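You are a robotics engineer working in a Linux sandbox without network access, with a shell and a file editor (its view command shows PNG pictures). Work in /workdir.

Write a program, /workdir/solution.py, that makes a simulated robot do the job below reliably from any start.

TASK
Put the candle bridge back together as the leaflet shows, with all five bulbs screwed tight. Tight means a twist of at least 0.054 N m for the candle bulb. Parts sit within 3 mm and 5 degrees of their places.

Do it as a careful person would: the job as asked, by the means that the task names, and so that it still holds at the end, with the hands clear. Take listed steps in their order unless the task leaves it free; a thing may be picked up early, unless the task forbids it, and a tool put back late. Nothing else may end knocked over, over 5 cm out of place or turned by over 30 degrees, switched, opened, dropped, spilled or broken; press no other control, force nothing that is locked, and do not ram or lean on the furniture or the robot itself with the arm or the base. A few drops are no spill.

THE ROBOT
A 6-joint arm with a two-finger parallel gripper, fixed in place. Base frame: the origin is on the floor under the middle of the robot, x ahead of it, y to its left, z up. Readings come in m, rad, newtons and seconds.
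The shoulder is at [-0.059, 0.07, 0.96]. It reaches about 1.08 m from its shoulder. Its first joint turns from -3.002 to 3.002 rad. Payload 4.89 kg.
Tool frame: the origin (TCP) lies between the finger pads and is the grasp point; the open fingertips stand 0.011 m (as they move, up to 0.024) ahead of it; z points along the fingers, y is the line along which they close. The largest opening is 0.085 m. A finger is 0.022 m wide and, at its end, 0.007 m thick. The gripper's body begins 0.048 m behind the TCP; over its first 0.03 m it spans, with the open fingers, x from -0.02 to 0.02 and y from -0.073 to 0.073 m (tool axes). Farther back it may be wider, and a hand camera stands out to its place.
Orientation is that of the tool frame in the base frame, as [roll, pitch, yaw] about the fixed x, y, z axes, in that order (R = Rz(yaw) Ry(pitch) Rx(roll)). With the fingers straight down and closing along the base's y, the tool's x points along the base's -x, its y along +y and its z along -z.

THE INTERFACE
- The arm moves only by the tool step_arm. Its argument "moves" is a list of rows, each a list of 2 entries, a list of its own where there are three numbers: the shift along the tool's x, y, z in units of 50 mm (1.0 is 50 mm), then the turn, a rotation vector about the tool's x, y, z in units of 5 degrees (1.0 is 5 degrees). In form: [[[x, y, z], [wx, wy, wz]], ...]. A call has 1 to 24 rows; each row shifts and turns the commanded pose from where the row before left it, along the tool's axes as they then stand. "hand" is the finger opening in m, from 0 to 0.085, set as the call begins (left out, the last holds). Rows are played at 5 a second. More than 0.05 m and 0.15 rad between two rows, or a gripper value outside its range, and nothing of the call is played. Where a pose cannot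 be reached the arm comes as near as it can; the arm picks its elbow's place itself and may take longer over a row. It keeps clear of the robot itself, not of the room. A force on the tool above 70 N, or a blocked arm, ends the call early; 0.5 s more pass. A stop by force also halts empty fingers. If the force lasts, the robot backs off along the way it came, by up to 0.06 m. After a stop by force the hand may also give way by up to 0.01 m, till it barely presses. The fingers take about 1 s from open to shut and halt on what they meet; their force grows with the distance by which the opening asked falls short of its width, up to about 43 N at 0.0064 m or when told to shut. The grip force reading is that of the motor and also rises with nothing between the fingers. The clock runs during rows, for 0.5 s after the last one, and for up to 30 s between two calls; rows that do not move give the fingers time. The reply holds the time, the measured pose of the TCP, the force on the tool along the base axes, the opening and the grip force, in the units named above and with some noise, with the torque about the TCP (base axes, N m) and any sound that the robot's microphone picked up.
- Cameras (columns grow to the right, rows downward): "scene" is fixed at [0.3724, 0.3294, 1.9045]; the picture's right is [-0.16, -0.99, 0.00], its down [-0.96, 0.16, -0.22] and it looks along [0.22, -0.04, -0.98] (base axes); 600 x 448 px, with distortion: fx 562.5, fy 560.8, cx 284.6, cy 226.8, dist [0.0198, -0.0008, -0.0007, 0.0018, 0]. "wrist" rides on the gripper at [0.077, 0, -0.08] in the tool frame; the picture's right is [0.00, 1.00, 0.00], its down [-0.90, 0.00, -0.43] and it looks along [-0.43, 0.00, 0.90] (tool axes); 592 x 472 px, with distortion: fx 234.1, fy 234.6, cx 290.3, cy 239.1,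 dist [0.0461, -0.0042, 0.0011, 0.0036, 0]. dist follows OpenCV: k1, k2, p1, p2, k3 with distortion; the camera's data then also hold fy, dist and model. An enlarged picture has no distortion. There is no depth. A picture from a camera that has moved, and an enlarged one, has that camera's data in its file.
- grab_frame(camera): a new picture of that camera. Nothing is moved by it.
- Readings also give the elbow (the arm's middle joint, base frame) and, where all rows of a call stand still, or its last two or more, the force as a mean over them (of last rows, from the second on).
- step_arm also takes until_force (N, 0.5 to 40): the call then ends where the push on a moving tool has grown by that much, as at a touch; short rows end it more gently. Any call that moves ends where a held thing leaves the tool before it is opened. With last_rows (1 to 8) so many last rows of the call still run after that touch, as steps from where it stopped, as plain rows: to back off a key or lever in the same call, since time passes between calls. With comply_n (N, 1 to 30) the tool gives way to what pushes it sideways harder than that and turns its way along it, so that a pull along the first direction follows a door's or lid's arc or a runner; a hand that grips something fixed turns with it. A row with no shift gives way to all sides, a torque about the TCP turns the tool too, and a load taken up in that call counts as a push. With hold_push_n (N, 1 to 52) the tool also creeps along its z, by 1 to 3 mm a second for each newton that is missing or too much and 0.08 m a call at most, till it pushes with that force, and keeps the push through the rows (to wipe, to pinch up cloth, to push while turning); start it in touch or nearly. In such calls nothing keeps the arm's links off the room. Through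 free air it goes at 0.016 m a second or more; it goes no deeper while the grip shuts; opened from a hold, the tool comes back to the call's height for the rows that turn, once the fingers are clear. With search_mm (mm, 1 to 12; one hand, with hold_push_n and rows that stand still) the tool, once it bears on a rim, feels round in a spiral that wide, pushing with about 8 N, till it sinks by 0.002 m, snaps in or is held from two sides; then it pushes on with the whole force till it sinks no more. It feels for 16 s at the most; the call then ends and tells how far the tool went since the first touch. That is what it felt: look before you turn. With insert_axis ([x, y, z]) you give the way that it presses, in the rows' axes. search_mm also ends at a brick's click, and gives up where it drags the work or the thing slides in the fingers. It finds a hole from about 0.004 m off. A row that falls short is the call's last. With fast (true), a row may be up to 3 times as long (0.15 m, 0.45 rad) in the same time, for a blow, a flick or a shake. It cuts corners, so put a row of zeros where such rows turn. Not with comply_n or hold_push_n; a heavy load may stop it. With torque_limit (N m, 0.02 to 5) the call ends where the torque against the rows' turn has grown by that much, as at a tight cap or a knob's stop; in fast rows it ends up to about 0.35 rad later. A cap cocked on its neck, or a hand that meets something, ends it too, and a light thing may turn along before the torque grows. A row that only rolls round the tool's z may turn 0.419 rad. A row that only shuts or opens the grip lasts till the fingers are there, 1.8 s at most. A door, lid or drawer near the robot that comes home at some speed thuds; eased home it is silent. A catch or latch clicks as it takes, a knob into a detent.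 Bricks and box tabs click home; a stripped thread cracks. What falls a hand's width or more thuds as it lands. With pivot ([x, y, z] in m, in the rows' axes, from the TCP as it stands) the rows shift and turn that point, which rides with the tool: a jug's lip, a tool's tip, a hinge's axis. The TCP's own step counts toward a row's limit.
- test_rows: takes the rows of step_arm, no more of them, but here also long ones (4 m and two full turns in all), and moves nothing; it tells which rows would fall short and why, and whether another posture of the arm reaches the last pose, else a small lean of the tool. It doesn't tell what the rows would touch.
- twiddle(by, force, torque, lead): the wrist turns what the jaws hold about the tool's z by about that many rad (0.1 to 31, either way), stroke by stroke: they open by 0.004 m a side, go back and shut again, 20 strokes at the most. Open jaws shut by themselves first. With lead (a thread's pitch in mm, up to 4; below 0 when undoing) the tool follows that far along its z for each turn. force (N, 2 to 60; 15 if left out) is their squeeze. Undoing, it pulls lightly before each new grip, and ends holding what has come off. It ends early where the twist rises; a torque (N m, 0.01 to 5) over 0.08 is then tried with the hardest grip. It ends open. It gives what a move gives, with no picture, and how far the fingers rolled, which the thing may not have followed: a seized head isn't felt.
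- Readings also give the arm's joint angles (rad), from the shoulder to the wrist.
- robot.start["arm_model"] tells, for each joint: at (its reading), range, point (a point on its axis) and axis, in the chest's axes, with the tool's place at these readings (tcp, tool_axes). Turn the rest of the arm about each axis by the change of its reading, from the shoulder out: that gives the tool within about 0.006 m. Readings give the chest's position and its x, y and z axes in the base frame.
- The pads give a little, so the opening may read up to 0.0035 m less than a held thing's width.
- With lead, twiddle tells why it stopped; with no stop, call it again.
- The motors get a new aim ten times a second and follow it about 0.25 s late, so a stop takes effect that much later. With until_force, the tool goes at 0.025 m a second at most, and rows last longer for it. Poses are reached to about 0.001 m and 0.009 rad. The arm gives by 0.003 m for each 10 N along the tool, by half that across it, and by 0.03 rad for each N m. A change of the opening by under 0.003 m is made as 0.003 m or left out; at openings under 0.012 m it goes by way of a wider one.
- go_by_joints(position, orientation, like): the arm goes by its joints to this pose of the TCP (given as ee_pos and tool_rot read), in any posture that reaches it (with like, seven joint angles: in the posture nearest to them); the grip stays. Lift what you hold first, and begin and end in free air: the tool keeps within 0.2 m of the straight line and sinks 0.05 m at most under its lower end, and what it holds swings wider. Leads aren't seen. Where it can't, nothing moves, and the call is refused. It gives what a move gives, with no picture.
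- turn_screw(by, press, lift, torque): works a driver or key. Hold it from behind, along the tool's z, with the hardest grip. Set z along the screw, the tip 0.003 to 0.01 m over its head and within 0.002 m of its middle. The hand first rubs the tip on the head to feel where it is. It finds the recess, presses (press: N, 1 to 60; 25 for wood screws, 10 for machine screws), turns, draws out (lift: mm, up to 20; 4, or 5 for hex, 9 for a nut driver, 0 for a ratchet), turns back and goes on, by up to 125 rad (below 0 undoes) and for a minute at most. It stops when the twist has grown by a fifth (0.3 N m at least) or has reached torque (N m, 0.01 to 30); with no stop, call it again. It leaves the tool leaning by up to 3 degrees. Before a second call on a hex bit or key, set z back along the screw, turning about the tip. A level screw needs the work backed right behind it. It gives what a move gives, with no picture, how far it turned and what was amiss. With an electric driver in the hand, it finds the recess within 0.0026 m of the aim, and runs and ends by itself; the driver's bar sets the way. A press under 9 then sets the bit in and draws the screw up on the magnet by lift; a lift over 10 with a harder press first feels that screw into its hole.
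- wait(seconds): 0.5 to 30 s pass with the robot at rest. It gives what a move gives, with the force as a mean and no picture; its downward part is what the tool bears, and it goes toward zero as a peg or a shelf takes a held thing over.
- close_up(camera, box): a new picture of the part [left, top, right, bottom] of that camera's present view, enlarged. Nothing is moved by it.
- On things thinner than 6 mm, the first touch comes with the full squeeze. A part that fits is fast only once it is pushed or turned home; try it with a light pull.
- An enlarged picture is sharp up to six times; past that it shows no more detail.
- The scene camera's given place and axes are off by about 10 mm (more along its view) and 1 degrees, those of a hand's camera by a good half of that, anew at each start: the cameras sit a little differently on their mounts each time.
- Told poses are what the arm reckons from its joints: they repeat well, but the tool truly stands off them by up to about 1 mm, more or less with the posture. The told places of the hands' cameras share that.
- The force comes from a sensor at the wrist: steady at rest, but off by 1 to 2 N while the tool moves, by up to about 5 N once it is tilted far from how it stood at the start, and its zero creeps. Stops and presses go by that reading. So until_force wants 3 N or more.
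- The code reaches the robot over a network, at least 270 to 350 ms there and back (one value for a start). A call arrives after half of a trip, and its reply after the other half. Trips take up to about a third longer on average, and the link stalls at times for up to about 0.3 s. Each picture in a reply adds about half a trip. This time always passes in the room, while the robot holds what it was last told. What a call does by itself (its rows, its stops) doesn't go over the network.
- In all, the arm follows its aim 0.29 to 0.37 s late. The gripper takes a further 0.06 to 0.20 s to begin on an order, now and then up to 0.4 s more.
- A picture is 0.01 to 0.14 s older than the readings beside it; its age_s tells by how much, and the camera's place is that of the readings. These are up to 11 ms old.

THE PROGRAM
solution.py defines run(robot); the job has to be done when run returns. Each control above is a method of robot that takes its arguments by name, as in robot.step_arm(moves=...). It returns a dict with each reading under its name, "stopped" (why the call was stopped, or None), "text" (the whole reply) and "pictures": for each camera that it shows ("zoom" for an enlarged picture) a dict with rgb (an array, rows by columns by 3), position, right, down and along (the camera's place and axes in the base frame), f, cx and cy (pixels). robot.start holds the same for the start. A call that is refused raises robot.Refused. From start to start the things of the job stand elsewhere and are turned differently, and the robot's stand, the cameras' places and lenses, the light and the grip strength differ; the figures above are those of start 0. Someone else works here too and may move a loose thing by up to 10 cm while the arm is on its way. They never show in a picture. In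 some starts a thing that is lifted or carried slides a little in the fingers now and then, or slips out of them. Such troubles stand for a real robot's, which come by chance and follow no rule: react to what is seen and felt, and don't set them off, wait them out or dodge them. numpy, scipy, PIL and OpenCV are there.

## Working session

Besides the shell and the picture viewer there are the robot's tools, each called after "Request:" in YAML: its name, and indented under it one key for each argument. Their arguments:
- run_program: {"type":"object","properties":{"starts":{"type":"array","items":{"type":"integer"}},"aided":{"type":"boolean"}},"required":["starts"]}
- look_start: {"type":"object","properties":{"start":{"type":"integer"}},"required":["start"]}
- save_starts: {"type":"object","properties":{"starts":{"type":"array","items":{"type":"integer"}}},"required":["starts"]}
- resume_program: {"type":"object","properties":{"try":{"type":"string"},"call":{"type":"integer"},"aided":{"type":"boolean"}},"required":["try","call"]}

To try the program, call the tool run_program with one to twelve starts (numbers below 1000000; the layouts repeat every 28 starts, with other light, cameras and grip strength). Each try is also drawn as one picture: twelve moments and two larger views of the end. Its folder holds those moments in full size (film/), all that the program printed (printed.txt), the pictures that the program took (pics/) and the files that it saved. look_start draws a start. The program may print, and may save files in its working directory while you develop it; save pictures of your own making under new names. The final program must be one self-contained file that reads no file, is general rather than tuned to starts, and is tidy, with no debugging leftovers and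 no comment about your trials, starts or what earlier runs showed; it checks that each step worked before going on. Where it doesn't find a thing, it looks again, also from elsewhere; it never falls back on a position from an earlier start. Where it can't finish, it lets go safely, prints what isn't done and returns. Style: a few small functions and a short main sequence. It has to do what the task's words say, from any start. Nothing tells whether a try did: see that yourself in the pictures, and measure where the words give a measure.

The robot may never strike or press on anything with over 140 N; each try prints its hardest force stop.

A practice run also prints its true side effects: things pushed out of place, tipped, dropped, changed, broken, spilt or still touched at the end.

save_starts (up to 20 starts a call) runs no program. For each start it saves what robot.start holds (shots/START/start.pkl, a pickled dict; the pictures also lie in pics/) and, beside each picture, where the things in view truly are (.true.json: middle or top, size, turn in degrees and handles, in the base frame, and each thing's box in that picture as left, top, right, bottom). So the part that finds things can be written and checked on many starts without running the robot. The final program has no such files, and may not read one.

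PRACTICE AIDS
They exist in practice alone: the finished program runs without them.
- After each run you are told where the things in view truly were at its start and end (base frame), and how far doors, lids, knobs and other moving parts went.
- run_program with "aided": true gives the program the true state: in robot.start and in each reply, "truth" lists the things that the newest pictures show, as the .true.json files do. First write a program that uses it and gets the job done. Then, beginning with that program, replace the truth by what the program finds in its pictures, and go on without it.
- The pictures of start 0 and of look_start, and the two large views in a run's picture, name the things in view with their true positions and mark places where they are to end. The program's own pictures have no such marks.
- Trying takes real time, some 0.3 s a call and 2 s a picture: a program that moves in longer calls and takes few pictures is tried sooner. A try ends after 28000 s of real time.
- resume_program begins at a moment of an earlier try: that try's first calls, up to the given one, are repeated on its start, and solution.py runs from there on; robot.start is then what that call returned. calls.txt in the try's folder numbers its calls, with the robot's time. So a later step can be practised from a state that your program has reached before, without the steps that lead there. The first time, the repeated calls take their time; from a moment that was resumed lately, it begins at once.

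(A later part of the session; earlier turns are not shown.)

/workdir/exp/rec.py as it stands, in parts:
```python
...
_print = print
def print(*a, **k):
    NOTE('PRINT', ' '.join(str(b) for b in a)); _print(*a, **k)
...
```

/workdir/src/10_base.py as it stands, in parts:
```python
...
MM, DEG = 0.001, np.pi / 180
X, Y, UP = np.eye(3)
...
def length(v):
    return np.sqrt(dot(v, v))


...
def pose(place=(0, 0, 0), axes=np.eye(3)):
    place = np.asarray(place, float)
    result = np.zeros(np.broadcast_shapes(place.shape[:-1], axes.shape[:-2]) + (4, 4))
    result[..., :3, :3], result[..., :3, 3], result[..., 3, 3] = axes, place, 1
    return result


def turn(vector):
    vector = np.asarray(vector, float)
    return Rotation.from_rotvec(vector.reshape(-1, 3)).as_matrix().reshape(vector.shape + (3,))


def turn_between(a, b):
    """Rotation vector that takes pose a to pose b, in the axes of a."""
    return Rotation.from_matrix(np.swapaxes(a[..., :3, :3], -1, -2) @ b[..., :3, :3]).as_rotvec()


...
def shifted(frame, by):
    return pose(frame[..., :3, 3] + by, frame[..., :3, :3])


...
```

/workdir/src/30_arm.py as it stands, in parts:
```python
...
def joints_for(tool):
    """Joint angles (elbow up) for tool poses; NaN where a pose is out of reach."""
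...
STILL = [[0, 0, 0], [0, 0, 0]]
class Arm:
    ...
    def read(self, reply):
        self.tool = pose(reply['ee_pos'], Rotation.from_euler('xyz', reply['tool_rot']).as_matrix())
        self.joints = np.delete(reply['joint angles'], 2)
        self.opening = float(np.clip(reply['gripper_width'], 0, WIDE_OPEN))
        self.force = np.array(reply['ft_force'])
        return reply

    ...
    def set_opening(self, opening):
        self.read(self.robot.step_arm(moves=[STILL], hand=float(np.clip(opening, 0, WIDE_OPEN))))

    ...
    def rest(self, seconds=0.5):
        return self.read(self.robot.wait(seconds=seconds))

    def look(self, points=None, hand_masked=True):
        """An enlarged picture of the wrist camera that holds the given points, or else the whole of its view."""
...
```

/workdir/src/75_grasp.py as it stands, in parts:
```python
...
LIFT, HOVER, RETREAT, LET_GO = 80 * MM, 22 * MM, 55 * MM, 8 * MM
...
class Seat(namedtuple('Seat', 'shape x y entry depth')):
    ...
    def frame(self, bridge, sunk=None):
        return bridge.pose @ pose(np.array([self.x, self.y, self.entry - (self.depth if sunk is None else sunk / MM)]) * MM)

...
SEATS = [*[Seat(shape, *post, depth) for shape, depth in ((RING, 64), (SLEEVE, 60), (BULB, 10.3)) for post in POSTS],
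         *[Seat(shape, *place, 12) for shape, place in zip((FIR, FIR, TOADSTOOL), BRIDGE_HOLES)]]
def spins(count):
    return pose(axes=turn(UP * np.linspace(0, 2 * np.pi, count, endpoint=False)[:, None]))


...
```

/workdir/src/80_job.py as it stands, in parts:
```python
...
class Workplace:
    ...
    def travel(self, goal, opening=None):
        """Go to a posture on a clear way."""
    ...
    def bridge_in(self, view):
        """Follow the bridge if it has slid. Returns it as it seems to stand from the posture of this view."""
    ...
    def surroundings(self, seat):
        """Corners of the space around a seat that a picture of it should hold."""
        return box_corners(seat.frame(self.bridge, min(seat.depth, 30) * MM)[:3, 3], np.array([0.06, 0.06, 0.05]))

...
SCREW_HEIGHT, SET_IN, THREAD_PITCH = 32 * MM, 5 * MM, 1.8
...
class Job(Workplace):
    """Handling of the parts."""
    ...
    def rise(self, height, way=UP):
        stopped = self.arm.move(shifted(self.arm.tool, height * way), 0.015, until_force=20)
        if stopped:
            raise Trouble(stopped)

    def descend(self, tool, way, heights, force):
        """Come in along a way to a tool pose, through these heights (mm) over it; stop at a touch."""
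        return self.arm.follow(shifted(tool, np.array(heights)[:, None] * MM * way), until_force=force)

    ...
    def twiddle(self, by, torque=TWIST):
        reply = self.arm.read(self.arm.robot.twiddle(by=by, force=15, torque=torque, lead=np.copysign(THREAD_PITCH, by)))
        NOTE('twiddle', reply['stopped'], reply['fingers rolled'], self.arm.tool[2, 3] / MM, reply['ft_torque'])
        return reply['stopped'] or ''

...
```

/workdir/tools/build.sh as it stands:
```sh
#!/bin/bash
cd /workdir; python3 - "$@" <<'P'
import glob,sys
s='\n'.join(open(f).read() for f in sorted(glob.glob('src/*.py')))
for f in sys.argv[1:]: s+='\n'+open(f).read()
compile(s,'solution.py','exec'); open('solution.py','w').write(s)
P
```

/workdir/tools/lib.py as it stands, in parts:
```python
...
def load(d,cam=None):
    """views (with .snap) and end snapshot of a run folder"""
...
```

Request:
run_program:
  starts: [0,2,10,20]

```text
start 0: the program ran to its end; ended at 485 s after 148 calls; force stops 0; side effects: none; picture: runs/020_start0/film.png
truly, at the start (base frame, m): candle bridge middle [0.726, 0.238, 0.821], turned -85.0 degrees; drip ring middle [0.851, 0.568, 0.746], turned 28.0 degrees; candle sleeve middle [0.551, 0.391, 0.77], turned -150.0 degrees; drip ring middle [0.552, 0.653, 0.746], turned 87.0 degrees; candle sleeve middle [0.645, 0.502, 0.782], turned -72.0 degrees; drip ring middle [0.843, 0.456, 0.746], turned -101.0 degrees; candle sleeve middle [0.632, 0.648, 0.77], turned -111.0 degrees; drip ring middle [0.814, 0.668, 0.746], turned -153.0 degrees; candle sleeve middle [0.556, 0.448, 0.782], turned -62.0 degrees; drip ring middle [0.765, 0.485, 0.758], turned -90.0 degrees; candle sleeve middle [0.563, 0.325, 0.77], turned -100.0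 degrees; fir tree middle [0.582, 0.229, 0.777], turned -32.0 degrees; toadstool middle [0.508, 0.161, 0.768], turned -94.0 degrees; fir tree middle [0.848, 0.117, 0.777], turned 10.0 degrees; candle bulb middle [0.641, -0.155, 0.748], turned -179.0 degrees; candle bulb middle [0.649, 0.134, 0.747], turned 100.0 degrees
truly, at the end (base frame, m): candle bridge middle [0.726, 0.237, 0.821], turned -86.0 degrees; drip ring middle [0.851, 0.568, 0.746], turned 28.0 degrees; candle sleeve middle [0.551, 0.391, 0.77], turned -150.0 degrees; drip ring middle [0.552, 0.653, 0.746], turned 87.0 degrees; candle sleeve middle [0.645, 0.502, 0.782], turned -72.0 degrees; drip ring middle [0.843, 0.456, 0.746], turned -101.0 degrees; candle sleeve middle [0.632, 0.648, 0.77], turned -111.0 degrees; drip ring middle [0.766, 0.099, 0.791], turned -135.0 degrees; candle sleeve middle [0.556, 0.448, 0.782], turned -62.0 degrees; drip ring middle [0.765, 0.485, 0.758], turned -90.0 degrees; candle sleeve middle [0.766, 0.1, 0.819], turned -103.0 degrees; fir tree middle [0.686, 0.339, 0.785], turned -80.0 degrees; toadstool middle [0.694, 0.234, 0.776], turned -45.0 degrees; fir tree middle [0.848, 0.117, 0.777], turned 10.0 degrees; candle bulb middle [0.641, -0.155, 0.748], turned -179.0 degrees; candle bulb middle [0.649, 0.134, 0.747], turned 100.0 degrees
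real 369 cpu 29 calls 148

start 2: the program ran to its end; ended at 441 s after 136 calls; force stops 0; side effects: none; picture: runs/020_start2/film.png
truly, at the start (base frame, m): candle bridge middle [0.691, 0.179, 0.821], turned -91.0 degrees; drip ring middle [0.684, 0.642, 0.746], turned 133.0 degrees; candle sleeve middle [0.759, 0.583, 0.77], turned -47.0 degrees; drip ring middle [0.853, 0.462, 0.746], turned 17.0 degrees; candle sleeve middle [0.503, 0.207, 0.77], turned 159.0 degrees; drip ring middle [0.617, 0.403, 0.758], turned -37.0 degrees; candle sleeve middle [0.788, 0.356, 0.77], turned -151.0 degrees; drip ring middle [0.579, 0.236, 0.746], turned -133.0 degrees; candle sleeve middle [0.811, 0.543, 0.77], turned 50.0 degrees; drip ring middle [0.554, 0.316, 0.746], turned 65.0 degrees; candle sleeve middle [0.844, 0.366, 0.77], turned 161.0 degrees; fir tree middle [0.514, 0.063, 0.777], turned 151.0 degrees; toadstool middle [0.828, 0.008, 0.768], turned -22.0 degrees; fir tree middle [0.844, -0.14, 0.777], turned -114.0 degrees; candle bulb middle [0.497, -0.167, 0.748], turned -100.0 degrees; candle bulb middle [0.604, 0.02, 0.748], turned -139.0 degrees
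truly, at the end (base frame, m): candle bridge middle [0.69, 0.178, 0.821], turned -91.0 degrees; drip ring middle [0.684, 0.642, 0.746], turned 133.0 degrees; candle sleeve middle [0.759, 0.583, 0.77], turned -47.0 degrees; drip ring middle [0.853, 0.462, 0.746], turned 17.0 degrees; candle sleeve middle [0.717, 0.036, 0.819], turned 152.0 degrees; drip ring middle [0.617, 0.403, 0.758], turned -37.0 degrees; candle sleeve middle [0.788, 0.356, 0.77], turned -151.0 degrees; drip ring middle [0.579, 0.236, 0.746], turned -133.0 degrees; candle sleeve middle [0.811, 0.543, 0.77], turned 50.0 degrees; drip ring middle [0.717, 0.037, 0.791], turned 64.0 degrees; candle sleeve middle [0.844, 0.366, 0.77], turned 161.0 degrees; fir tree middle [0.661, 0.283, 0.785], turned -139.0 degrees; toadstool middle [0.659, 0.179, 0.776], turned 55.0 degrees; fir tree middle [0.844, -0.14, 0.777], turned -114.0 degrees; candle bulb middle [0.604, 0.02, 0.748], turned -139.0 degrees; candle bulb middle [0.691, -0.198, 0.748], turned 154.0 degrees
real 354 cpu 28 calls 136

start 10: the program ran to its end; ended at 462 s after 137 calls; force stops 0; side effects: none; picture: runs/020_start10/film.png
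truly, at the start (base frame, m): candle bridge middle [0.608, 0.179, 0.821], turned -169.0 degrees; drip ring middle [0.547, 0.45, 0.746], turned 36.0 degrees; candle sleeve middle [0.631, 0.381, 0.77], turned 160.0 degrees; drip ring middle [0.856, 0.692, 0.746], turned -44.0 degrees; candle sleeve middle [0.778, 0.371, 0.77], turned 148.0 degrees; drip ring middle [0.882, 0.572, 0.746], turned 93.0 degrees; candle sleeve middle [0.57, 0.666, 0.77], turned -148.0 degrees; drip ring middle [0.491, 0.696, 0.746], turned 148.0 degrees; candle sleeve middle [0.617, 0.639, 0.782], turned 41.0 degrees; drip ring middle [0.809, 0.618, 0.746], turned -117.0 degrees; candle sleeve middle [0.792, 0.315, 0.77], turned -30.0 degrees; fir tree middle [0.515, -0.045, 0.787], turned -90.0 degrees; toadstool middle [0.436, -0.071, 0.768], turned 78.0 degrees; candle bulb middle [0.494, -0.099, 0.748], turned 165.0 degrees; candle bulb middle [0.415, -0.01, 0.748], turned -79.0 degrees; candle bulb middle [0.768, -0.035, 0.748], turned 97.0 degrees
truly, at the end (base frame, m): candle bridge middle [0.606, 0.178, 0.821], turned -169.0 degrees; drip ring middle [0.547, 0.45, 0.746], turned 36.0 degrees; candle sleeve middle [0.475, 0.122, 0.819], turned 157.0 degrees; drip ring middle [0.856, 0.692, 0.746], turned -44.0 degrees; candle sleeve middle [0.778, 0.371, 0.77], turned 148.0 degrees; drip ring middle [0.882, 0.572, 0.746], turned 93.0 degrees; candle sleeve middle [0.57, 0.666, 0.77], turned -148.0 degrees; drip ring middle [0.491, 0.696, 0.746], turned 148.0 degrees; candle sleeve middle [0.617, 0.639, 0.782], turned 41.0 degrees; drip ring middle [0.475, 0.122, 0.791], turned -141.0 degrees; candle sleeve middle [0.792, 0.315, 0.77], turned -30.0 degrees; toadstool middle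 [0.6, 0.209, 0.776], turned 149.0 degrees; fir tree middle [0.703, 0.229, 0.785], turned 38.0 degrees; candle bulb middle [0.415, -0.01, 0.748], turned -79.0 degrees; candle bulb middle [0.768, -0.035, 0.748], turned 97.0 degrees; candle bulb middle [0.474, 0.122, 0.864], turned 119.0 degrees
real 369 cpu 25 calls 137

start 20: the program ran to its end; ended at 478 s after 139 calls; force stops 0; side effects: none; picture: runs/020_start20/film.png
truly, at the start (base frame, m): candle bridge middle [0.23, 0.645, 0.821], turned 180.0 degrees; drip ring middle [0.661, 0.749, 0.746], turned 15.0 degrees; candle sleeve middle [0.434, 0.772, 0.782], turned -157.0 degrees; drip ring middle [0.243, 0.864, 0.746], turned 11.0 degrees; candle sleeve middle [0.654, 0.554, 0.77], turned 138.0 degrees; drip ring middle [0.435, 0.542, 0.758], turned 147.0 degrees; candle sleeve middle [0.441, 0.882, 0.77], turned -67.0 degrees; drip ring middle [0.342, 0.797, 0.746], turned -41.0 degrees; candle sleeve middle [0.38, 0.505, 0.77], turned -89.0 degrees; drip ring middle [0.251, 0.525, 0.746], turned 67.0 degrees; candle sleeve middle [0.609, 0.531, 0.77], turned -127.0 degrees; fir tree middle [-0.085, 0.878, 0.777], turned -57.0 degrees; toadstool middle [0.269, 0.799, 0.768], turned 135.0 degrees; fir tree middle [-0.159, 0.59, 0.755], turned 4.0 degrees; candle bulb middle [0.029, 0.594, 0.748], turned 83.0 degrees; candle bulb middle [-0.116, 0.547, 0.748], turned 5.0 degrees
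truly, at the end (base frame, m): candle bridge middle [0.229, 0.645, 0.821], turned 180.0 degrees; drip ring middle [0.661, 0.749, 0.746], turned 15.0 degrees; candle sleeve middle [0.434, 0.772, 0.782], turned -157.0 degrees; drip ring middle [0.243, 0.864, 0.746], turned 11.0 degrees; candle sleeve middle [0.654, 0.554, 0.77], turned 138.0 degrees; drip ring middle [0.435, 0.542, 0.758], turned 147.0 degrees; candle sleeve middle [0.088, 0.615, 0.819], turned -65.0 degrees; drip ring middle [0.342, 0.797, 0.746], turned -41.0 degrees; candle sleeve middle [0.38, 0.505, 0.77], turned -89.0 degrees; drip ring middle [0.088, 0.615, 0.791], turned 124.0 degrees; candle sleeve middle [0.609, 0.531, 0.77], turned -127.0 degrees; fir tree middle [0.333, 0.677, 0.785], turned 58.0 degrees; toadstool middle [0.229, 0.677, 0.776], turned -156.0 degrees; fir tree middle [-0.159, 0.59, 0.755], turned 4.0 degrees; candle bulb middle [0.029, 0.594, 0.748], turned 83.0 degrees; candle bulb middle [-0.116, 0.547, 0.748], turned 5.0 degrees
real 380 cpu 28 calls 139
```

```bash
cd /workdir; for s in 0 2 10 20; do echo "== $s"; grep -E " (OFF|insert|feel|sits|twiddle|PRINT|held|CRASH) " runs/020_start$s/notes.txt | sed 's/<[^>]*>//' | cut -c1-190; done; cat runs/020_start0/feel.txt | cut -c1-500
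```

```text
== 0
v18 c44 held  (0.89 0.85 0.77 0.77) (-0.08 -0.14 -0.91) 0.23
v19 c45 OFF (2.44 -0.54 0.00)
v19 c46 insert stopped in row 8: FORCE -0.99 60.00 (-0.10 0.03) (0.00 0.70 -1.80)
v19 c48 feel stopped in row 1: it sank and bears again, or is held from two sides 63.31 (-1.80 0.63) (0.10 1.20 -1.60)
v20 c51 sits  0.91 (0.61 0.08 0.30) 0.19
v24 c63 held  (0.85 0.80 0.74 0.74) (-0.71 -0.13 0.32) 0.32
v25 c64 OFF (2.49 0.16 0.00)
v25 c65 insert stopped in row 8: FORCE -0.41 60.00 (0.13 -0.24) (0.30 0.70 0.70)
v25 c67 feel stopped in row 1: it sank and bears again, or is held from two sides 59.59 (-1.67 0.46) (0.30 0.30 0.70)
v26 c70 sits  0.96 (-0.26 0.06 0.80) 0.10
v33 c98 held  (0.65 0.60 0.61 0.62) (-0.59 0.07 0.75) 0.99
v34 c99 OFF (-1.16 -3.30 0.00)
v34 c100 insert stopped in row 9: FORCE 4.17 8.00 (-0.08 1.45) (-1.10 -1.40 -5.50)
v35 c103 sits  0.87 (0.32 0.08 5.99) 0.45
v36 c107 twiddle the twist at the wrist rose to the torque asked for 18.95 876.70 [0.00 -0.03 0.01]
v37 c110 sits  0.96 (-0.06 0.28 0.57) 0.65
v41 c122 held  (0.85 0.80 0.73 0.73) (-0.17 0.01 0.04) 0.93
v42 c123 OFF (-2.42 -0.64 0.00)
v42 c124 insert stopped in row 8: FORCE -0.10 8.00 (-0.14 0.43) (0.50 0.40 0.00)
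v42 c126 feel stopped in row 1: it sank and bears again, or is held from two sides 11.70 (2.56 0.23) (0.20 0.50 -0.20)
v43 c129 sits  0.70 (-0.30 -0.34 0.63) 0.03
v47 c141 held  (0.91 0.83 0.77 0.77) (-0.68 0.21 0.85) 1.60
v48 c142 OFF (2.49 0.21 0.00)
v48 c143 insert stopped in row 8: FORCE 0.76 12.00 (-0.58 0.05) (-0.10 1.10 -1.60)
v48 c145 feel stopped in row 1: it sank and bears again, or is held from two sides 11.76 (-0.68 -0.35) (0.40 1.20 -0.70)
v49 c148 sits  0.89 (0.53 0.09 0.10) 0.32
== 2
v18 c45 held  (0.86 0.81 0.74 0.75) (-0.23 0.27 -0.09) 0.19
v19 c46 OFF (0.82 2.36 0.00)
v19 c47 insert stopped in row 8: FORCE -0.25 64.00 (0.55 -0.54) (0.80 -0.10 1.80)
v19 c49 feel stopped in row 1: it sank and bears again, or is held from two sides 63.86 (-0.75 -2.04) (0.30 0.30 1.60)
v20 c52 sits  0.84 (0.39 0.36 0.43) 0.37
v24 c64 held  (0.85 0.79 0.73 0.73) (-0.16 0.08 0.23) 0.16
v25 c65 OFF (-1.67 -1.86 0.00)
v25 c66 insert stopped in row 8: FORCE 0.97 60.00 (0.81 0.73) (0.40 0.70 -0.50)
v25 c68 feel stopped in row 1: it sank and bears again, or is held from two sides 59.57 (1.11 2.53) (1.10 0.50 1.30)
v26 c71 sits  0.95 (-0.22 -0.32 0.23) 0.15
v30 c84 held  (0.94 0.88 0.82 0.81) (0.38 0.30 -0.44) 1.21
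v31 c85 OFF (-0.72 -3.42 0.00)
v31 c86 insert stopped in row 8: FORCE 0.23 8.00 (-0.10 0.50) (-0.10 5.20 -1.30)
v31 c88 feel stopped in row 1: it sank and bears again, or is held from two sides 5.03 (0.40 1.30) (-1.10 5.80 -0.10)
v32 c91 sits  0.80 (0.68 0.40 5.83) 1.03
v33 c95 twiddle the twist at the wrist rose to the torque asked for 18.03 876.90 [-0.06 0.04 -0.01]
v34 c98 sits  0.92 (0.10 0.69 1.79) 0.25
v38 c110 held  (0.80 0.75 0.67 0.67) (-0.05 0.13 -0.10) 0.70
v39 c111 OFF (-2.49 0.18 0.00)
v39 c112 insert stopped in row 7: FORCE 0.16 8.00 (0.36 0.11) (0.60 0.60 2.00)
v39 c114 feel stopped in row 1: it sank and bears again, or is held from two sides 11.96 (2.96 -0.89) (1.10 0.90 1.80)
v40 c117 sits  0.70 (-0.01 -0.12 0.46) 0.10
v44 c129 held  (0.83 0.78 0.71 0.70) (-0.74 -0.68 -0.02) 1.95
v45 c130 OFF (1.96 1.55 0.00)
v45 c131 insert stopped in row 7: FORCE -0.11 12.00 (-0.27 0.29) (1.20 0.70 1.70)
v45 c133 feel stopped in row 1: it sank and bears again, or is held from two sides 11.69 (-0.47 -1.31) (0.20 1.10 2.40)
v46 c136 sits  0.91 (0.70 -0.20 0.27) 0.61
== 10
v18 c46 held  (0.90 0.85 0.78 0.78) (1.07 -0.37 -0.80) 1.35
v19 c47 OFF (1.06 2.26 0.00)
v19 c48 insert stopped in row 8: FORCE -0.59 64.00 (0.49 0.43) (-0.30 0.60 -0.50)
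v19 c50 feel stopped in row 1: it sank and bears again, or is held from two sides 63.90 (-0.41 -1.47) (-0.10 0.20 0.30)
v20 c53 sits  0.92 (0.28 0.41 0.59) 0.49
v24 c65 held  (0.85 0.81 0.75 0.75) (0.00 -0.11 -0.58) 0.25
v25 c66 OFF (-0.32 -2.48 0.00)
v25 c67 insert stopped in row 7: FORCE -0.95 60.00 (-0.17 -0.03) (0.10 0.00 1.40)
v25 c69 feel stopped in row 1: it sank and bears again, or is held from two sides 59.05 (0.43 1.67) (0.10 0.10 0.80)
v26 c72 sits  0.91 (0.05 -0.23 -0.08) 0.17
v30 c84 held  (0.92 0.87 0.81 0.81) (0.28 -0.18 0.10) 1.18
v31 c85 OFF (-2.55 -2.39 0.00)
v31 c86 insert stopped in row 8: FORCE 0.24 8.00 (0.48 0.54) (1.40 -1.10 4.90)
v31 c88 feel stopped in row 1: it sank and bears again, or is held from two sides 4.94 (0.98 2.14) (1.00 -1.40 3.90)
v32 c91 sits  0.96 (-0.46 0.21 6.22) 1.13
v33 c95 twiddle None 16.75 877.00 [0.03 -0.09 0.03]
v33 c96 twiddle the twist at the wrist rose to the torque asked for 1.83 876.90 [0.06 0.01 0.02]
v34 c99 sits  0.96 (-0.32 -0.04 0.99) 0.40
v38 c111 held  (0.83 0.78 0.70 0.69) (0.15 -0.18 -1.03) 0.71
v39 c112 OFF (-0.23 2.49 0.00)
v39 c113 insert stopped in row 8: FORCE -0.11 8.00 (-0.09 -0.25) (-0.20 -0.40 2.00)
v39 c115 feel stopped in row 1: it sank and bears again, or is held from two sides 12.09 (0.01 -2.95) (-0.30 -0.30 1.50)
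v40 c118 sits  0.67 (-0.14 -0.55 0.36) 0.71
v44 c130 held  (0.79 0.74 0.67 0.67) (-0.36 0.11 -0.08) 1.36
v45 c131 OFF (-1.12 2.23 0.00)
v45 c132 insert stopped in row 7: FORCE 0.04 12.00 (-0.12 -0.67) (1.00 -0.80 2.90)
v45 c134 feel stopped in row 1: it sank and bears again, or is held from two sides 12.13 (1.28 -2.97) (0.00 -1.30 2.70)
v46 c137 sits  0.96 (0.27 -0.85 -0.34) 0.47
== 20
v18 c44 held  (0.81 0.77 0.70 0.70) (0.11 0.14 0.29) 0.31
v19 c45 OFF (-2.38 -0.76 0.00)
v19 c46 insert stopped in row 8: FORCE 1.35 64.00 (1.36 0.68) (2.30 1.50 0.30)
v19 c48 feel stopped in row 1: it sank and bears again, or is held from two sides 63.55 (2.86 0.78) (0.60 0.40 0.40)
v20 c51 sits  0.89 (-0.77 -0.12 0.27) 0.42
v24 c63 held  (0.82 0.77 0.70 0.69) (0.13 0.36 -0.16) 0.25
v25 c64 OFF (-1.60 1.92 0.00)
v25 c65 insert stopped in row 8: FORCE 0.13 60.00 (0.17 -0.87) (0.10 -0.10 -0.20)
v25 c67 feel None 59.33 (0.77 -1.27) (3.50 -3.10 3.20)
v26 c70 sits  0.79 (-0.28 0.40 0.48) 0.12
v30 c82 held  (0.96 0.92 0.84 0.84) (-0.14 0.50 0.30) 0.73
v31 c83 OFF (-3.27 1.24 0.00)
v31 c84 insert stopped in row 7: FORCE -0.83 8.00 (-0.19 -0.26) (0.60 2.80 1.50)
v31 c86 feel stopped in row 1: it sank and bears again, or is held from two sides 4.07 (1.81 -0.86) (0.70 3.00 -0.30)
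v32 c89 sits  0.84 (0.40 -0.38 6.23) 1.16
v33 c93 twiddle None 16.06 876.40 [-0.03 0.13 0.03]
v33 c94 twiddle the twist at the wrist rose to the torque asked for 2.39 875.50 [0.03 0.04 0.01]
v34 c97 sits  0.98 (-0.37 -0.00 1.71) 0.11
v38 c111 held  (0.71 0.66 0.60 0.59) (0.02 -0.10 -0.06) 0.15
v39 c112 OFF (0.05 -2.50 0.00)
v39 c113 insert stopped in row 8: FORCE -0.12 12.00 (0.79 -0.09) (0.60 0.20 0.90)
v39 c115 feel stopped in row 1: it sank and bears again, or is held from two sides 11.48 (-0.21 3.21) (1.10 0.10 1.20)
v40 c118 sits  0.63 (-0.33 0.36 0.73) 0.07
v44 c132 held  (0.73 0.69 0.62 0.62) (-0.31 -0.74 0.04) 1.02
v45 c133 OFF (-1.56 1.95 0.00)
v45 c134 insert stopped in row 8: FORCE 0.07 12.00 (0.01 0.13) (0.30 0.50 2.00)
v45 c136 feel stopped in row 1: it sank and bears again, or is held from two sides 12.07 (1.71 -1.47) (0.60 0.40 2.00)
v46 c139 sits  0.85 (0.06 -0.14 0.03) 0.39
9.3 t: 144.2

8.9 t: 197.0

6.8 t: 431.4

4.6 t: 478.2
```

```bash
cd /workdir; cat > exp/e11.py <<'E'
SEATS[:] = [SEATS[k] for k in (10, 11)]
_screw = Job.screw
def screw(self, seat):
    _screw(self, seat); arm = self.arm
    tools = seat.frame(self.bridge, -SCREW_HEIGHT) @ spins(24) @ pose(axes=turn(np.pi * Y))
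    tool = tools[np.argmin(np.nan_to_num(np.abs(joints_for(tools)[:, 5]), nan=9))]
    self.travel(joints_for(shifted(tool, RETREAT * UP)), 30 * MM)
    tool[:3, 3] = seat.frame(self.bridge_in(arm.look(self.surroundings(seat))), -SCREW_HEIGHT)[:3, 3]
    self.descend(tool, UP, [40, 25, 12, 4, 0], 8)
    free = [arm.rest(1.0)['ft_torque'][2] for _ in range(3)]
    arm.set_opening(0); sign = 1 if seat is SEATS[0] else -1; start = arm.tool; out = []
    for k in range(34):
        r = arm.read(arm.robot.step_arm(moves=[[[0, 0, 0], [0, 0, 0 if k < 2 else sign * (0.25 if k < 16 else 1.0)]]] + [STILL] * 5))
        out.append('%.2f:%.3f%s' % (turn_between(start, arm.tool)[2], -r['ft_torque'][2] + np.mean(free), ' SOUND ' + r['text'].split('sound')[1][:40] if 'sound' in r['text'] else ''))
    _print(free, sign, ' '.join(out))
    arm.set_opening(30 * MM); self.rise(RETREAT)
Job.screw = screw
E
tools/build.sh exp/e11.py exp/rec.py
```

```text
(no output)
```

Request:
run_program:
  starts: [2,4]

```text
start 2: the program ran to its end; ended at 569 s after 171 calls; force stops 0; side effects: none; picture: runs/021_start2/film.png
truly, at the start (base frame, m): candle bridge middle [0.691, 0.179, 0.821], turned -91.0 degrees; drip ring middle [0.684, 0.642, 0.746], turned 133.0 degrees; candle sleeve middle [0.759, 0.583, 0.77], turned -47.0 degrees; drip ring middle [0.853, 0.462, 0.746], turned 17.0 degrees; candle sleeve middle [0.503, 0.207, 0.77], turned 159.0 degrees; drip ring middle [0.617, 0.403, 0.758], turned -37.0 degrees; candle sleeve middle [0.788, 0.356, 0.77], turned -151.0 degrees; drip ring middle [0.579, 0.236, 0.746], turned -133.0 degrees; candle sleeve middle [0.811, 0.543, 0.77], turned 50.0 degrees; drip ring middle [0.554, 0.316, 0.746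], turned 65.0 degrees; candle sleeve middle [0.844, 0.366, 0.77], turned 161.0 degrees; fir tree middle [0.514, 0.063, 0.777], turned 151.0 degrees; toadstool middle [0.828, 0.008, 0.768], turned -22.0 degrees; fir tree middle [0.844, -0.14, 0.777], turned -114.0 degrees; candle bulb middle [0.497, -0.167, 0.748], turned -100.0 degrees; candle bulb middle [0.604, 0.02, 0.748], turned -139.0 degrees
truly, at the end (base frame, m): candle bridge middle [0.691, 0.179, 0.821], turned -92.0 degrees; drip ring middle [0.684, 0.642, 0.746], turned 133.0 degrees; candle sleeve middle [0.759, 0.583, 0.77], turned -47.0 degrees; drip ring middle [0.853, 0.462, 0.746], turned 17.0 degrees; candle sleeve middle [0.503, 0.207, 0.77], turned 159.0 degrees; drip ring middle [0.617, 0.403, 0.758], turned -37.0 degrees; candle sleeve middle [0.788, 0.356, 0.77], turned -151.0 degrees; drip ring middle [0.579, 0.236, 0.746], turned -133.0 degrees; candle sleeve middle [0.811, 0.543, 0.77], turned 50.0 degrees; drip ring middle [0.554, 0.316, 0.746], turned 65.0 degrees; candle sleeve middle [0.844, 0.366, 0.77], turned 161.0 degrees; fir tree middle [0.514, 0.063, 0.777], turned 151.0 degrees; toadstool middle [0.828, 0.008, 0.768], turned -22.0 degrees; candle bulb middle [0.497, -0.167, 0.748], turned -100.0 degrees; candle bulb middle [0.604, 0.02, 0.748], turned -139.0 degrees; candle bulb middle [0.717, 0.039, 0.865], turned 33.0 degrees
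[0.02, 0.01, 0.02] 1 0.00:0.007 0.00:0.027 0.01:-0.093 0.04:-0.113 0.06:-0.103 0.08:-0.093 0.11:-0.093 0.13:-0.083 0.15:-0.093 0.17:-0.103 0.20:-0.063 0.22:-0.063 0.24:-0.023 0.26:-0.183 0.28:-0.193 0.30:-0.013 0.39:-0.143 0.47:-0.263 0.56:-0.153 0.65:-0.083 0.74:-0.103 0.83:-0.013 0.91:-0.153 1.00:-0.243 1.09:-0.133 1.18:-0.103 1.26:-0.073 1.35:-0.033 1.44:-0.143 1.52:-0.273 1.61:-0.133 1.69:-0.123 1.78:-0.053 1.88:-0.093
[0.03, 0.02, 0.02] -1 0.00:-0.027 0.00:-0.017 -0.02:0.063 -0.04:-0.007 -0.06:0.013 -0.09:0.023 -0.10:0.043 -0.13:0.093 -0.15:0.093 -0.17:0.033 -0.19:0.073 -0.22:0.063 -0.24:0.053 -0.26:0.063 -0.28:0.033 -0.30:0.023 -0.39:0.003 -0.48:0.013 -0.57:0.013 -0.66:0.023 -0.74:0.023 -0.83:0.023 -0.91:0.013 -1.00:0.023 -1.09:0.013 -1.17:0.013 -1.26:0.023 -1.36:0.033 -1.44:0.023 -1.53:0.033 -1.61:0.013 -1.70:0.023 -1.78:0.023 -1.88:0.013
real 408 cpu 20 calls 171

start 4: the program ran to its end; ended at 548 s after 169 calls; force stops 0; side effects: none; picture: runs/021_start4/film.png
truly, at the start (base frame, m): candle bridge middle [0.657, 0.16, 0.821], turned -91.0 degrees; drip ring middle [0.436, 0.169, 0.746], turned 137.0 degrees; candle sleeve middle [0.553, 0.422, 0.782], turned -138.0 degrees; drip ring middle [0.532, 0.231, 0.746], turned 98.0 degrees; candle sleeve middle [0.513, 0.437, 0.782], turned -129.0 degrees; drip ring middle [0.603, 0.603, 0.746], turned 168.0 degrees; candle sleeve middle [0.566, 0.301, 0.77], turned -56.0 degrees; drip ring middle [0.502, 0.589, 0.746], turned -57.0 degrees; candle sleeve middle [0.629, 0.368, 0.77], turned 28.0 degrees; drip ring middle [0.713, 0.588, 0.746], turned 149.0 degrees; candle sleeve middle [0.503, 0.361, 0.77], turned 10.0 degrees; fir tree middle [0.465, -0.165, 0.777],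 turned 107.0 degrees; toadstool middle [0.552, -0.002, 0.768], turned 118.0 degrees; fir tree middle [0.554, 0.067, 0.777], turned -31.0 degrees; candle bulb middle [0.427, 0.055, 0.748], turned 159.0 degrees; candle bulb middle [0.421, 0.008, 0.748], turned -34.0 degrees
truly, at the end (base frame, m): candle bridge middle [0.657, 0.16, 0.821], turned -91.0 degrees; drip ring middle [0.436, 0.169, 0.746], turned 137.0 degrees; candle sleeve middle [0.553, 0.422, 0.782], turned -138.0 degrees; drip ring middle [0.532, 0.231, 0.746], turned 98.0 degrees; candle sleeve middle [0.513, 0.437, 0.782], turned -129.0 degrees; drip ring middle [0.603, 0.603, 0.746], turned 168.0 degrees; candle sleeve middle [0.566, 0.301, 0.77], turned -56.0 degrees; drip ring middle [0.502, 0.589, 0.746], turned -57.0 degrees; candle sleeve middle [0.629, 0.368, 0.77], turned 28.0 degrees; drip ring middle [0.713, 0.588, 0.746], turned 149.0 degrees; candle sleeve middle [0.503, 0.361, 0.77], turned 10.0 degrees; fir tree middle [0.465, -0.165, 0.777], turned 107.0 degrees; toadstool middle [0.552, -0.002, 0.768], turned 118.0 degrees; fir tree middle [0.554, 0.067, 0.777], turned -31.0 degrees; candle bulb middle [0.427, 0.055, 0.748], turned 159.0 degrees; candle bulb middle [0.421, 0.008, 0.748], turned -34.0 degrees
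[0.02, 0.02, 0.01] 1 0.00:-0.003 0.00:-0.003 0.02:-0.053 0.04:-0.053 0.06:-0.063 0.09:-0.023 0.10:-0.023 0.13:-0.033 0.14:-0.023 0.17:-0.003 0.19:-0.013 0.21:-0.063 0.24:-0.083 0.26:-0.083 0.28:-0.083 0.30:-0.083 0.39:-0.043 0.48:-0.083 0.56:-0.143 0.65:-0.073 0.74:-0.013 0.82:-0.113 0.91:-0.043 1.00:-0.103 1.08:-0.213 1.17:-0.073 1.27:-0.033 1.35:-0.103 1.44:-0.033 1.52:-0.103 1.60:-0.203 1.70:-0.063 1.79:-0.033 1.87:-0.103
[0.0, 0.0, 0.01] -1 0.00:0.013 0.00:0.003 -0.02:0.043 -0.05:0.023 -0.06:0.023 -0.09:0.023 -0.12:0.003 -0.13:0.003 -0.16:0.003 -0.18:-0.017 -0.20:0.043 -0.22:0.033 -0.24:0.043 -0.26:0.033 -0.29:0.033 -0.30:0.023 -0.40:0.003 -0.48:0.003 -0.57:0.003 -0.66:0.003 -0.74:-0.007 -0.83:0.023 -0.92:0.003 -1.01:-0.007 -1.09:0.003 -1.18:-0.007 -1.27:0.003 -1.35:-0.007 -1.44:0.003 -1.53:0.013 -1.62:0.003 -1.70:0.013 -1.79:0.033 -1.88:0.003
real 399 cpu 22 calls 169
```

```bash
cd /workdir; python3 -c "
import json;d=json.load(open('shots/0/pics/000_scene.true.json'));print([t for t in d['things'] if 'bulb' in t['name']][0], list(d))"; cat > exp/e11.py <<'E'
SEATS[:] = [SEATS[k] for k in (10, 11)]
def state(self, seat):
    r = self.arm.robot.close_up(camera='wrist', box=[150, 150, 450, 400]); tr = r.get('truth')
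    if not tr: r = self.arm.robot.grab_frame(camera='wrist'); tr = r.get('truth')
    tr = tr['things'] if isinstance(tr, dict) and 'things' in tr else tr
    p = seat.frame(self.bridge)[:3, 3]
    c = [t for t in tr if 'bulb' in t['name'] and length(np.array(t['centre'])[:2] - p[:2]) < 0.02]
    return ' '.join('%s=%s' % (k, v if k != 'centre' else v[2]) for k, v in c[0].items() if k in ('centre', 'turn_deg', 'turn', 'yaw', 'yaw_deg')) if c else '?'
def screw(self, seat):
    arm = self.arm; self.tight.append(seat)
    def go():
        tools = seat.frame(self.bridge, -SCREW_HEIGHT) @ spins(24) @ pose(axes=turn(np.pi * Y))
        tool = tools[np.argmin(np.nan_to_num(np.abs(joints_for(tools)[:, 5]), nan=9))]
        self.travel(joints_for(shifted(tool, RETREAT * UP)), 30 * MM)
        tool[:3, 3] = seat.frame(self.bridge_in(arm.look(self.surroundings(seat))), -SCREW_HEIGHT)[:3, 3]
        self.descend(tool, UP, [40, 25, 12, 4, 0], 8)
    go(); _print('set', state(self, seat))
    for tq in (0.03, 0.05, 0.07, 0.09, 0.12, 0.16, 0.22, 0.3) if seat is SEATS[0] else (0.12,):
        for _ in range(3):
            r = arm.read(arm.robot.twiddle(by=25, force=15, torque=tq, lead=1.8))
            _print(tq, r['stopped'], r['fingers rolled'], state(self, seat), [l for l in r['text'].split('\n') if 'crack' in l or 'click' in l or 'hear' in l])
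            if r['stopped']: break
    arm.set_opening(30 * MM); self.rise(RETREAT); go()
    free = np.mean([arm.rest(1.0)['ft_torque'][2] for _ in range(3)])
    arm.set_opening(0); start = arm.tool; out = []
    for k in range(26):
        r = arm.read(arm.robot.step_arm(moves=[[[0, 0, 0], [0, 0, 0 if k < 1 else -0.5]]] + [STILL] * 2))
        out.append('%.2f:%.2f%s' % (turn_between(start, arm.tool)[2], -r['ft_torque'][2] + free, '[%s]' % state(self, seat).split()[-1] if k % 3 == 0 else ''))
    _print(' '.join(out))
    arm.set_opening(30 * MM); self.rise(RETREAT)
Job.screw = screw
E
tools/build.sh exp/e11.py exp/rec.py
```

```text
{'name': 'candle bulb', 'centre': [0.641, -0.155, 0.748], 'size': [0.015, 0.015, 0.05], 'yaw': -179.0, 'tilt': 90, 'foot_top_z': [0.74, 0.755], 'box': [474, 180, 482, 202]} ['time_s', 'things']
```

Request:
run_program:
  starts: [2,4]
  aided: true

```text
start 2: the program ran to its end; ended at 634 s after 194 calls; force stops 0; side effects: none; picture: runs/022_start2/film.png
truly, at the start (base frame, m): candle bridge middle [0.691, 0.179, 0.821], turned -91.0 degrees; drip ring middle [0.684, 0.642, 0.746], turned 133.0 degrees; candle sleeve middle [0.759, 0.583, 0.77], turned -47.0 degrees; drip ring middle [0.853, 0.462, 0.746], turned 17.0 degrees; candle sleeve middle [0.503, 0.207, 0.77], turned 159.0 degrees; drip ring middle [0.617, 0.403, 0.758], turned -37.0 degrees; candle sleeve middle [0.788, 0.356, 0.77], turned -151.0 degrees; drip ring middle [0.579, 0.236, 0.746], turned -133.0 degrees; candle sleeve middle [0.811, 0.543, 0.77], turned 50.0 degrees; drip ring middle [0.554, 0.316, 0.746], turned 65.0 degrees; candle sleeve middle [0.844, 0.366, 0.77], turned 161.0 degrees; fir tree middle [0.514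, 0.063, 0.777], turned 151.0 degrees; toadstool middle [0.828, 0.008, 0.768], turned -22.0 degrees; fir tree middle [0.844, -0.14, 0.777], turned -114.0 degrees; candle bulb middle [0.497, -0.167, 0.748], turned -100.0 degrees; candle bulb middle [0.604, 0.02, 0.748], turned -139.0 degrees
truly, at the end (base frame, m): candle bridge middle [0.691, 0.18, 0.821], turned -92.0 degrees; drip ring middle [0.684, 0.642, 0.746], turned 133.0 degrees; candle sleeve middle [0.759, 0.583, 0.77], turned -47.0 degrees; drip ring middle [0.853, 0.462, 0.746], turned 17.0 degrees; candle sleeve middle [0.503, 0.207, 0.77], turned 159.0 degrees; drip ring middle [0.617, 0.403, 0.758], turned -37.0 degrees; candle sleeve middle [0.788, 0.356, 0.77], turned -151.0 degrees; drip ring middle [0.579, 0.236, 0.746], turned -133.0 degrees; candle sleeve middle [0.811, 0.543, 0.77], turned 50.0 degrees; drip ring middle [0.554, 0.316, 0.746], turned 65.0 degrees; candle sleeve middle [0.844, 0.366, 0.77], turned 161.0 degrees; fir tree middle [0.514, 0.063, 0.777], turned 151.0 degrees; toadstool middle [0.828, 0.008, 0.768], turned -22.0 degrees; fir tree middle [0.844, -0.14, 0.777], turned -114.0 degrees; candle bulb middle [0.497, -0.167, 0.748], turned -100.0 degrees; candle bulb middle [0.604, 0.02, 0.748], turned -139.0 degrees
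set ?
0.03 None 18.326 ? []
0.03 the twist at the wrist rose to the torque asked for 0.017 ? []
0.05 the twist at the wrist rose to the torque asked for 0.017 ? []
0.07 the twist at the wrist rose to the torque asked for 0.017 ? []
0.09 the twist at the wrist rose to the torque asked for 0.017 ? []
0.12 the twist at the wrist rose to the torque asked for 0.017 ? []
0.16 the twist at the wrist rose to the torque asked for 0.105 ? []
0.22 the twist at the wrist rose to the torque asked for 0.471 ? []
0.3 it turns too hard, or the strokes slip, at about 0.28 N m 2.635 ? []
0.00:-0.01[?] -0.04:0.04 -0.09:0.07 -0.13:0.07[?] -0.17:0.07 -0.22:0.09 -0.26:0.05[?] -0.30:0.04 -0.35:0.05 -0.39:0.04[?] -0.43:0.02 -0.48:0.01 -0.52:0.00[?] -0.57:0.00 -0.61:0.00 -0.66:0.01[?] -0.70:0.00 -0.74:-0.01 -0.79:0.00[?] -0.83:0.01 -0.87:0.01 -0.92:-0.02[?] -0.96:-0.01 -1.01:0.02 -1.04:-0.01[?] -1.09:-0.03
set ?
0.12 None 18.5 ? []
0.12 the twist at the wrist rose to the torque asked for 0.14 ? []
0.00:-0.03[?] -0.03:0.10 -0.08:0.09 -0.12:0.09[?] -0.17:0.09 -0.21:0.06 -0.25:0.07[?] -0.30:0.04 -0.34:0.03 -0.39:0.02[?] -0.43:0.03 -0.47:-0.00 -0.52:0.03[?] -0.57:0.02 -0.61:0.02 -0.65:0.02[?] -0.69:0.02 -0.74:0.01 -0.78:-0.01[?] -0.82:0.01 -0.87:0.02 -0.91:-0.00[?] -0.95:-0.00 -1.00:0.03 -1.04:0.02[?] -1.09:0.01
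real 439 cpu 17 calls 194

start 4: the program ran to its end; ended at 619 s after 190 calls; force stops 0; side effects: none; picture: runs/022_start4/film.png
truly, at the start (base frame, m): candle bridge middle [0.657, 0.16, 0.821], turned -91.0 degrees; drip ring middle [0.436, 0.169, 0.746], turned 137.0 degrees; candle sleeve middle [0.553, 0.422, 0.782], turned -138.0 degrees; drip ring middle [0.532, 0.231, 0.746], turned 98.0 degrees; candle sleeve middle [0.513, 0.437, 0.782], turned -129.0 degrees; drip ring middle [0.603, 0.603, 0.746], turned 168.0 degrees; candle sleeve middle [0.566, 0.301, 0.77], turned -56.0 degrees; drip ring middle [0.502, 0.589, 0.746], turned -57.0 degrees; candle sleeve middle [0.629, 0.368, 0.77], turned 28.0 degrees; drip ring middle [0.713, 0.588, 0.746], turned 149.0 degrees; candle sleeve middle [0.503, 0.361, 0.77], turned 10.0 degrees; fir tree middle [0.465, -0.165, 0.777], turned 107.0 degrees; toadstool middle [0.552, -0.002, 0.768], turned 118.0 degrees; fir tree middle [0.554, 0.067, 0.777], turned -31.0 degrees; candle bulb middle [0.427, 0.055, 0.748], turned 159.0 degrees; candle bulb middle [0.421, 0.008, 0.748], turned -34.0 degrees
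truly, at the end (base frame, m): candle bridge middle [0.657, 0.161, 0.821], turned -91.0 degrees; drip ring middle [0.436, 0.169, 0.746], turned 137.0 degrees; candle sleeve middle [0.553, 0.422, 0.782], turned -138.0 degrees; drip ring middle [0.532, 0.231, 0.746], turned 98.0 degrees; candle sleeve middle [0.513, 0.437, 0.782], turned -129.0 degrees; drip ring middle [0.603, 0.603, 0.746], turned 168.0 degrees; candle sleeve middle [0.566, 0.301, 0.77], turned -56.0 degrees; drip ring middle [0.502, 0.589, 0.746], turned -57.0 degrees; candle sleeve middle [0.629, 0.368, 0.77], turned 28.0 degrees; drip ring middle [0.713, 0.588, 0.746], turned 149.0 degrees; candle sleeve middle [0.503, 0.361, 0.77], turned 10.0 degrees; fir tree middle [0.465, -0.165, 0.777], turned 107.0 degrees; toadstool middle [0.552, -0.002, 0.768], turned 118.0 degrees; fir tree middle [0.554, 0.067, 0.777], turned -31.0 degrees; candle bulb middle [0.427, 0.055, 0.748], turned 159.0 degrees; candle bulb middle [0.421, 0.008, 0.748], turned -34.0 degrees
set ?
0.03 None 18.326 ? []
0.03 the twist at the wrist rose to the torque asked for 0.017 ? []
0.05 the twist at the wrist rose to the torque asked for 0.017 ? []
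0.07 the twist at the wrist rose to the torque asked for 0.017 ? []
0.09 the twist at the wrist rose to the torque asked for 0.017 ? []
0.12 the twist at the wrist rose to the torque asked for 0.017 ? []
0.16 the twist at the wrist rose to the torque asked for 0.489 ? []
0.22 the twist at the wrist rose to the torque asked for 3.142 ? []
0.3 it turns too hard, or the strokes slip, at about 0.21 N m 1.78 ? []
-0.00:0.00[?] -0.04:0.10 -0.08:0.09 -0.12:0.09[?] -0.17:0.08 -0.21:0.08 -0.26:0.05[?] -0.30:0.05 -0.34:0.04 -0.39:0.03[?] -0.43:0.02 -0.48:0.01 -0.52:0.00[?] -0.57:0.01 -0.61:0.01 -0.65:0.00[?] -0.69:0.01 -0.74:0.00 -0.78:0.01[?] -0.82:0.02 -0.87:0.01 -0.92:0.01[?] -0.96:0.02 -1.00:0.00 -1.04:0.02[?] -1.09:0.02
set ?
0.12 None 18.326 ? []
0.12 the twist at the wrist rose to the torque asked for 0.349 ? []
0.00:-0.01[?] -0.04:0.09 -0.09:0.10 -0.13:0.07[?] -0.17:0.08 -0.21:0.07 -0.25:0.05[?] -0.30:0.06 -0.34:0.04 -0.39:0.04[?] -0.44:0.02 -0.48:0.02 -0.52:0.01[?] -0.56:0.02 -0.61:0.02 -0.65:0.01[?] -0.70:0.02 -0.74:0.02 -0.79:0.02[?] -0.83:0.01 -0.87:0.03 -0.91:0.03[?] -0.96:0.02 -1.00:0.03 -1.05:0.03[?] -1.09:0.02
real 427 cpu 19 calls 190
```

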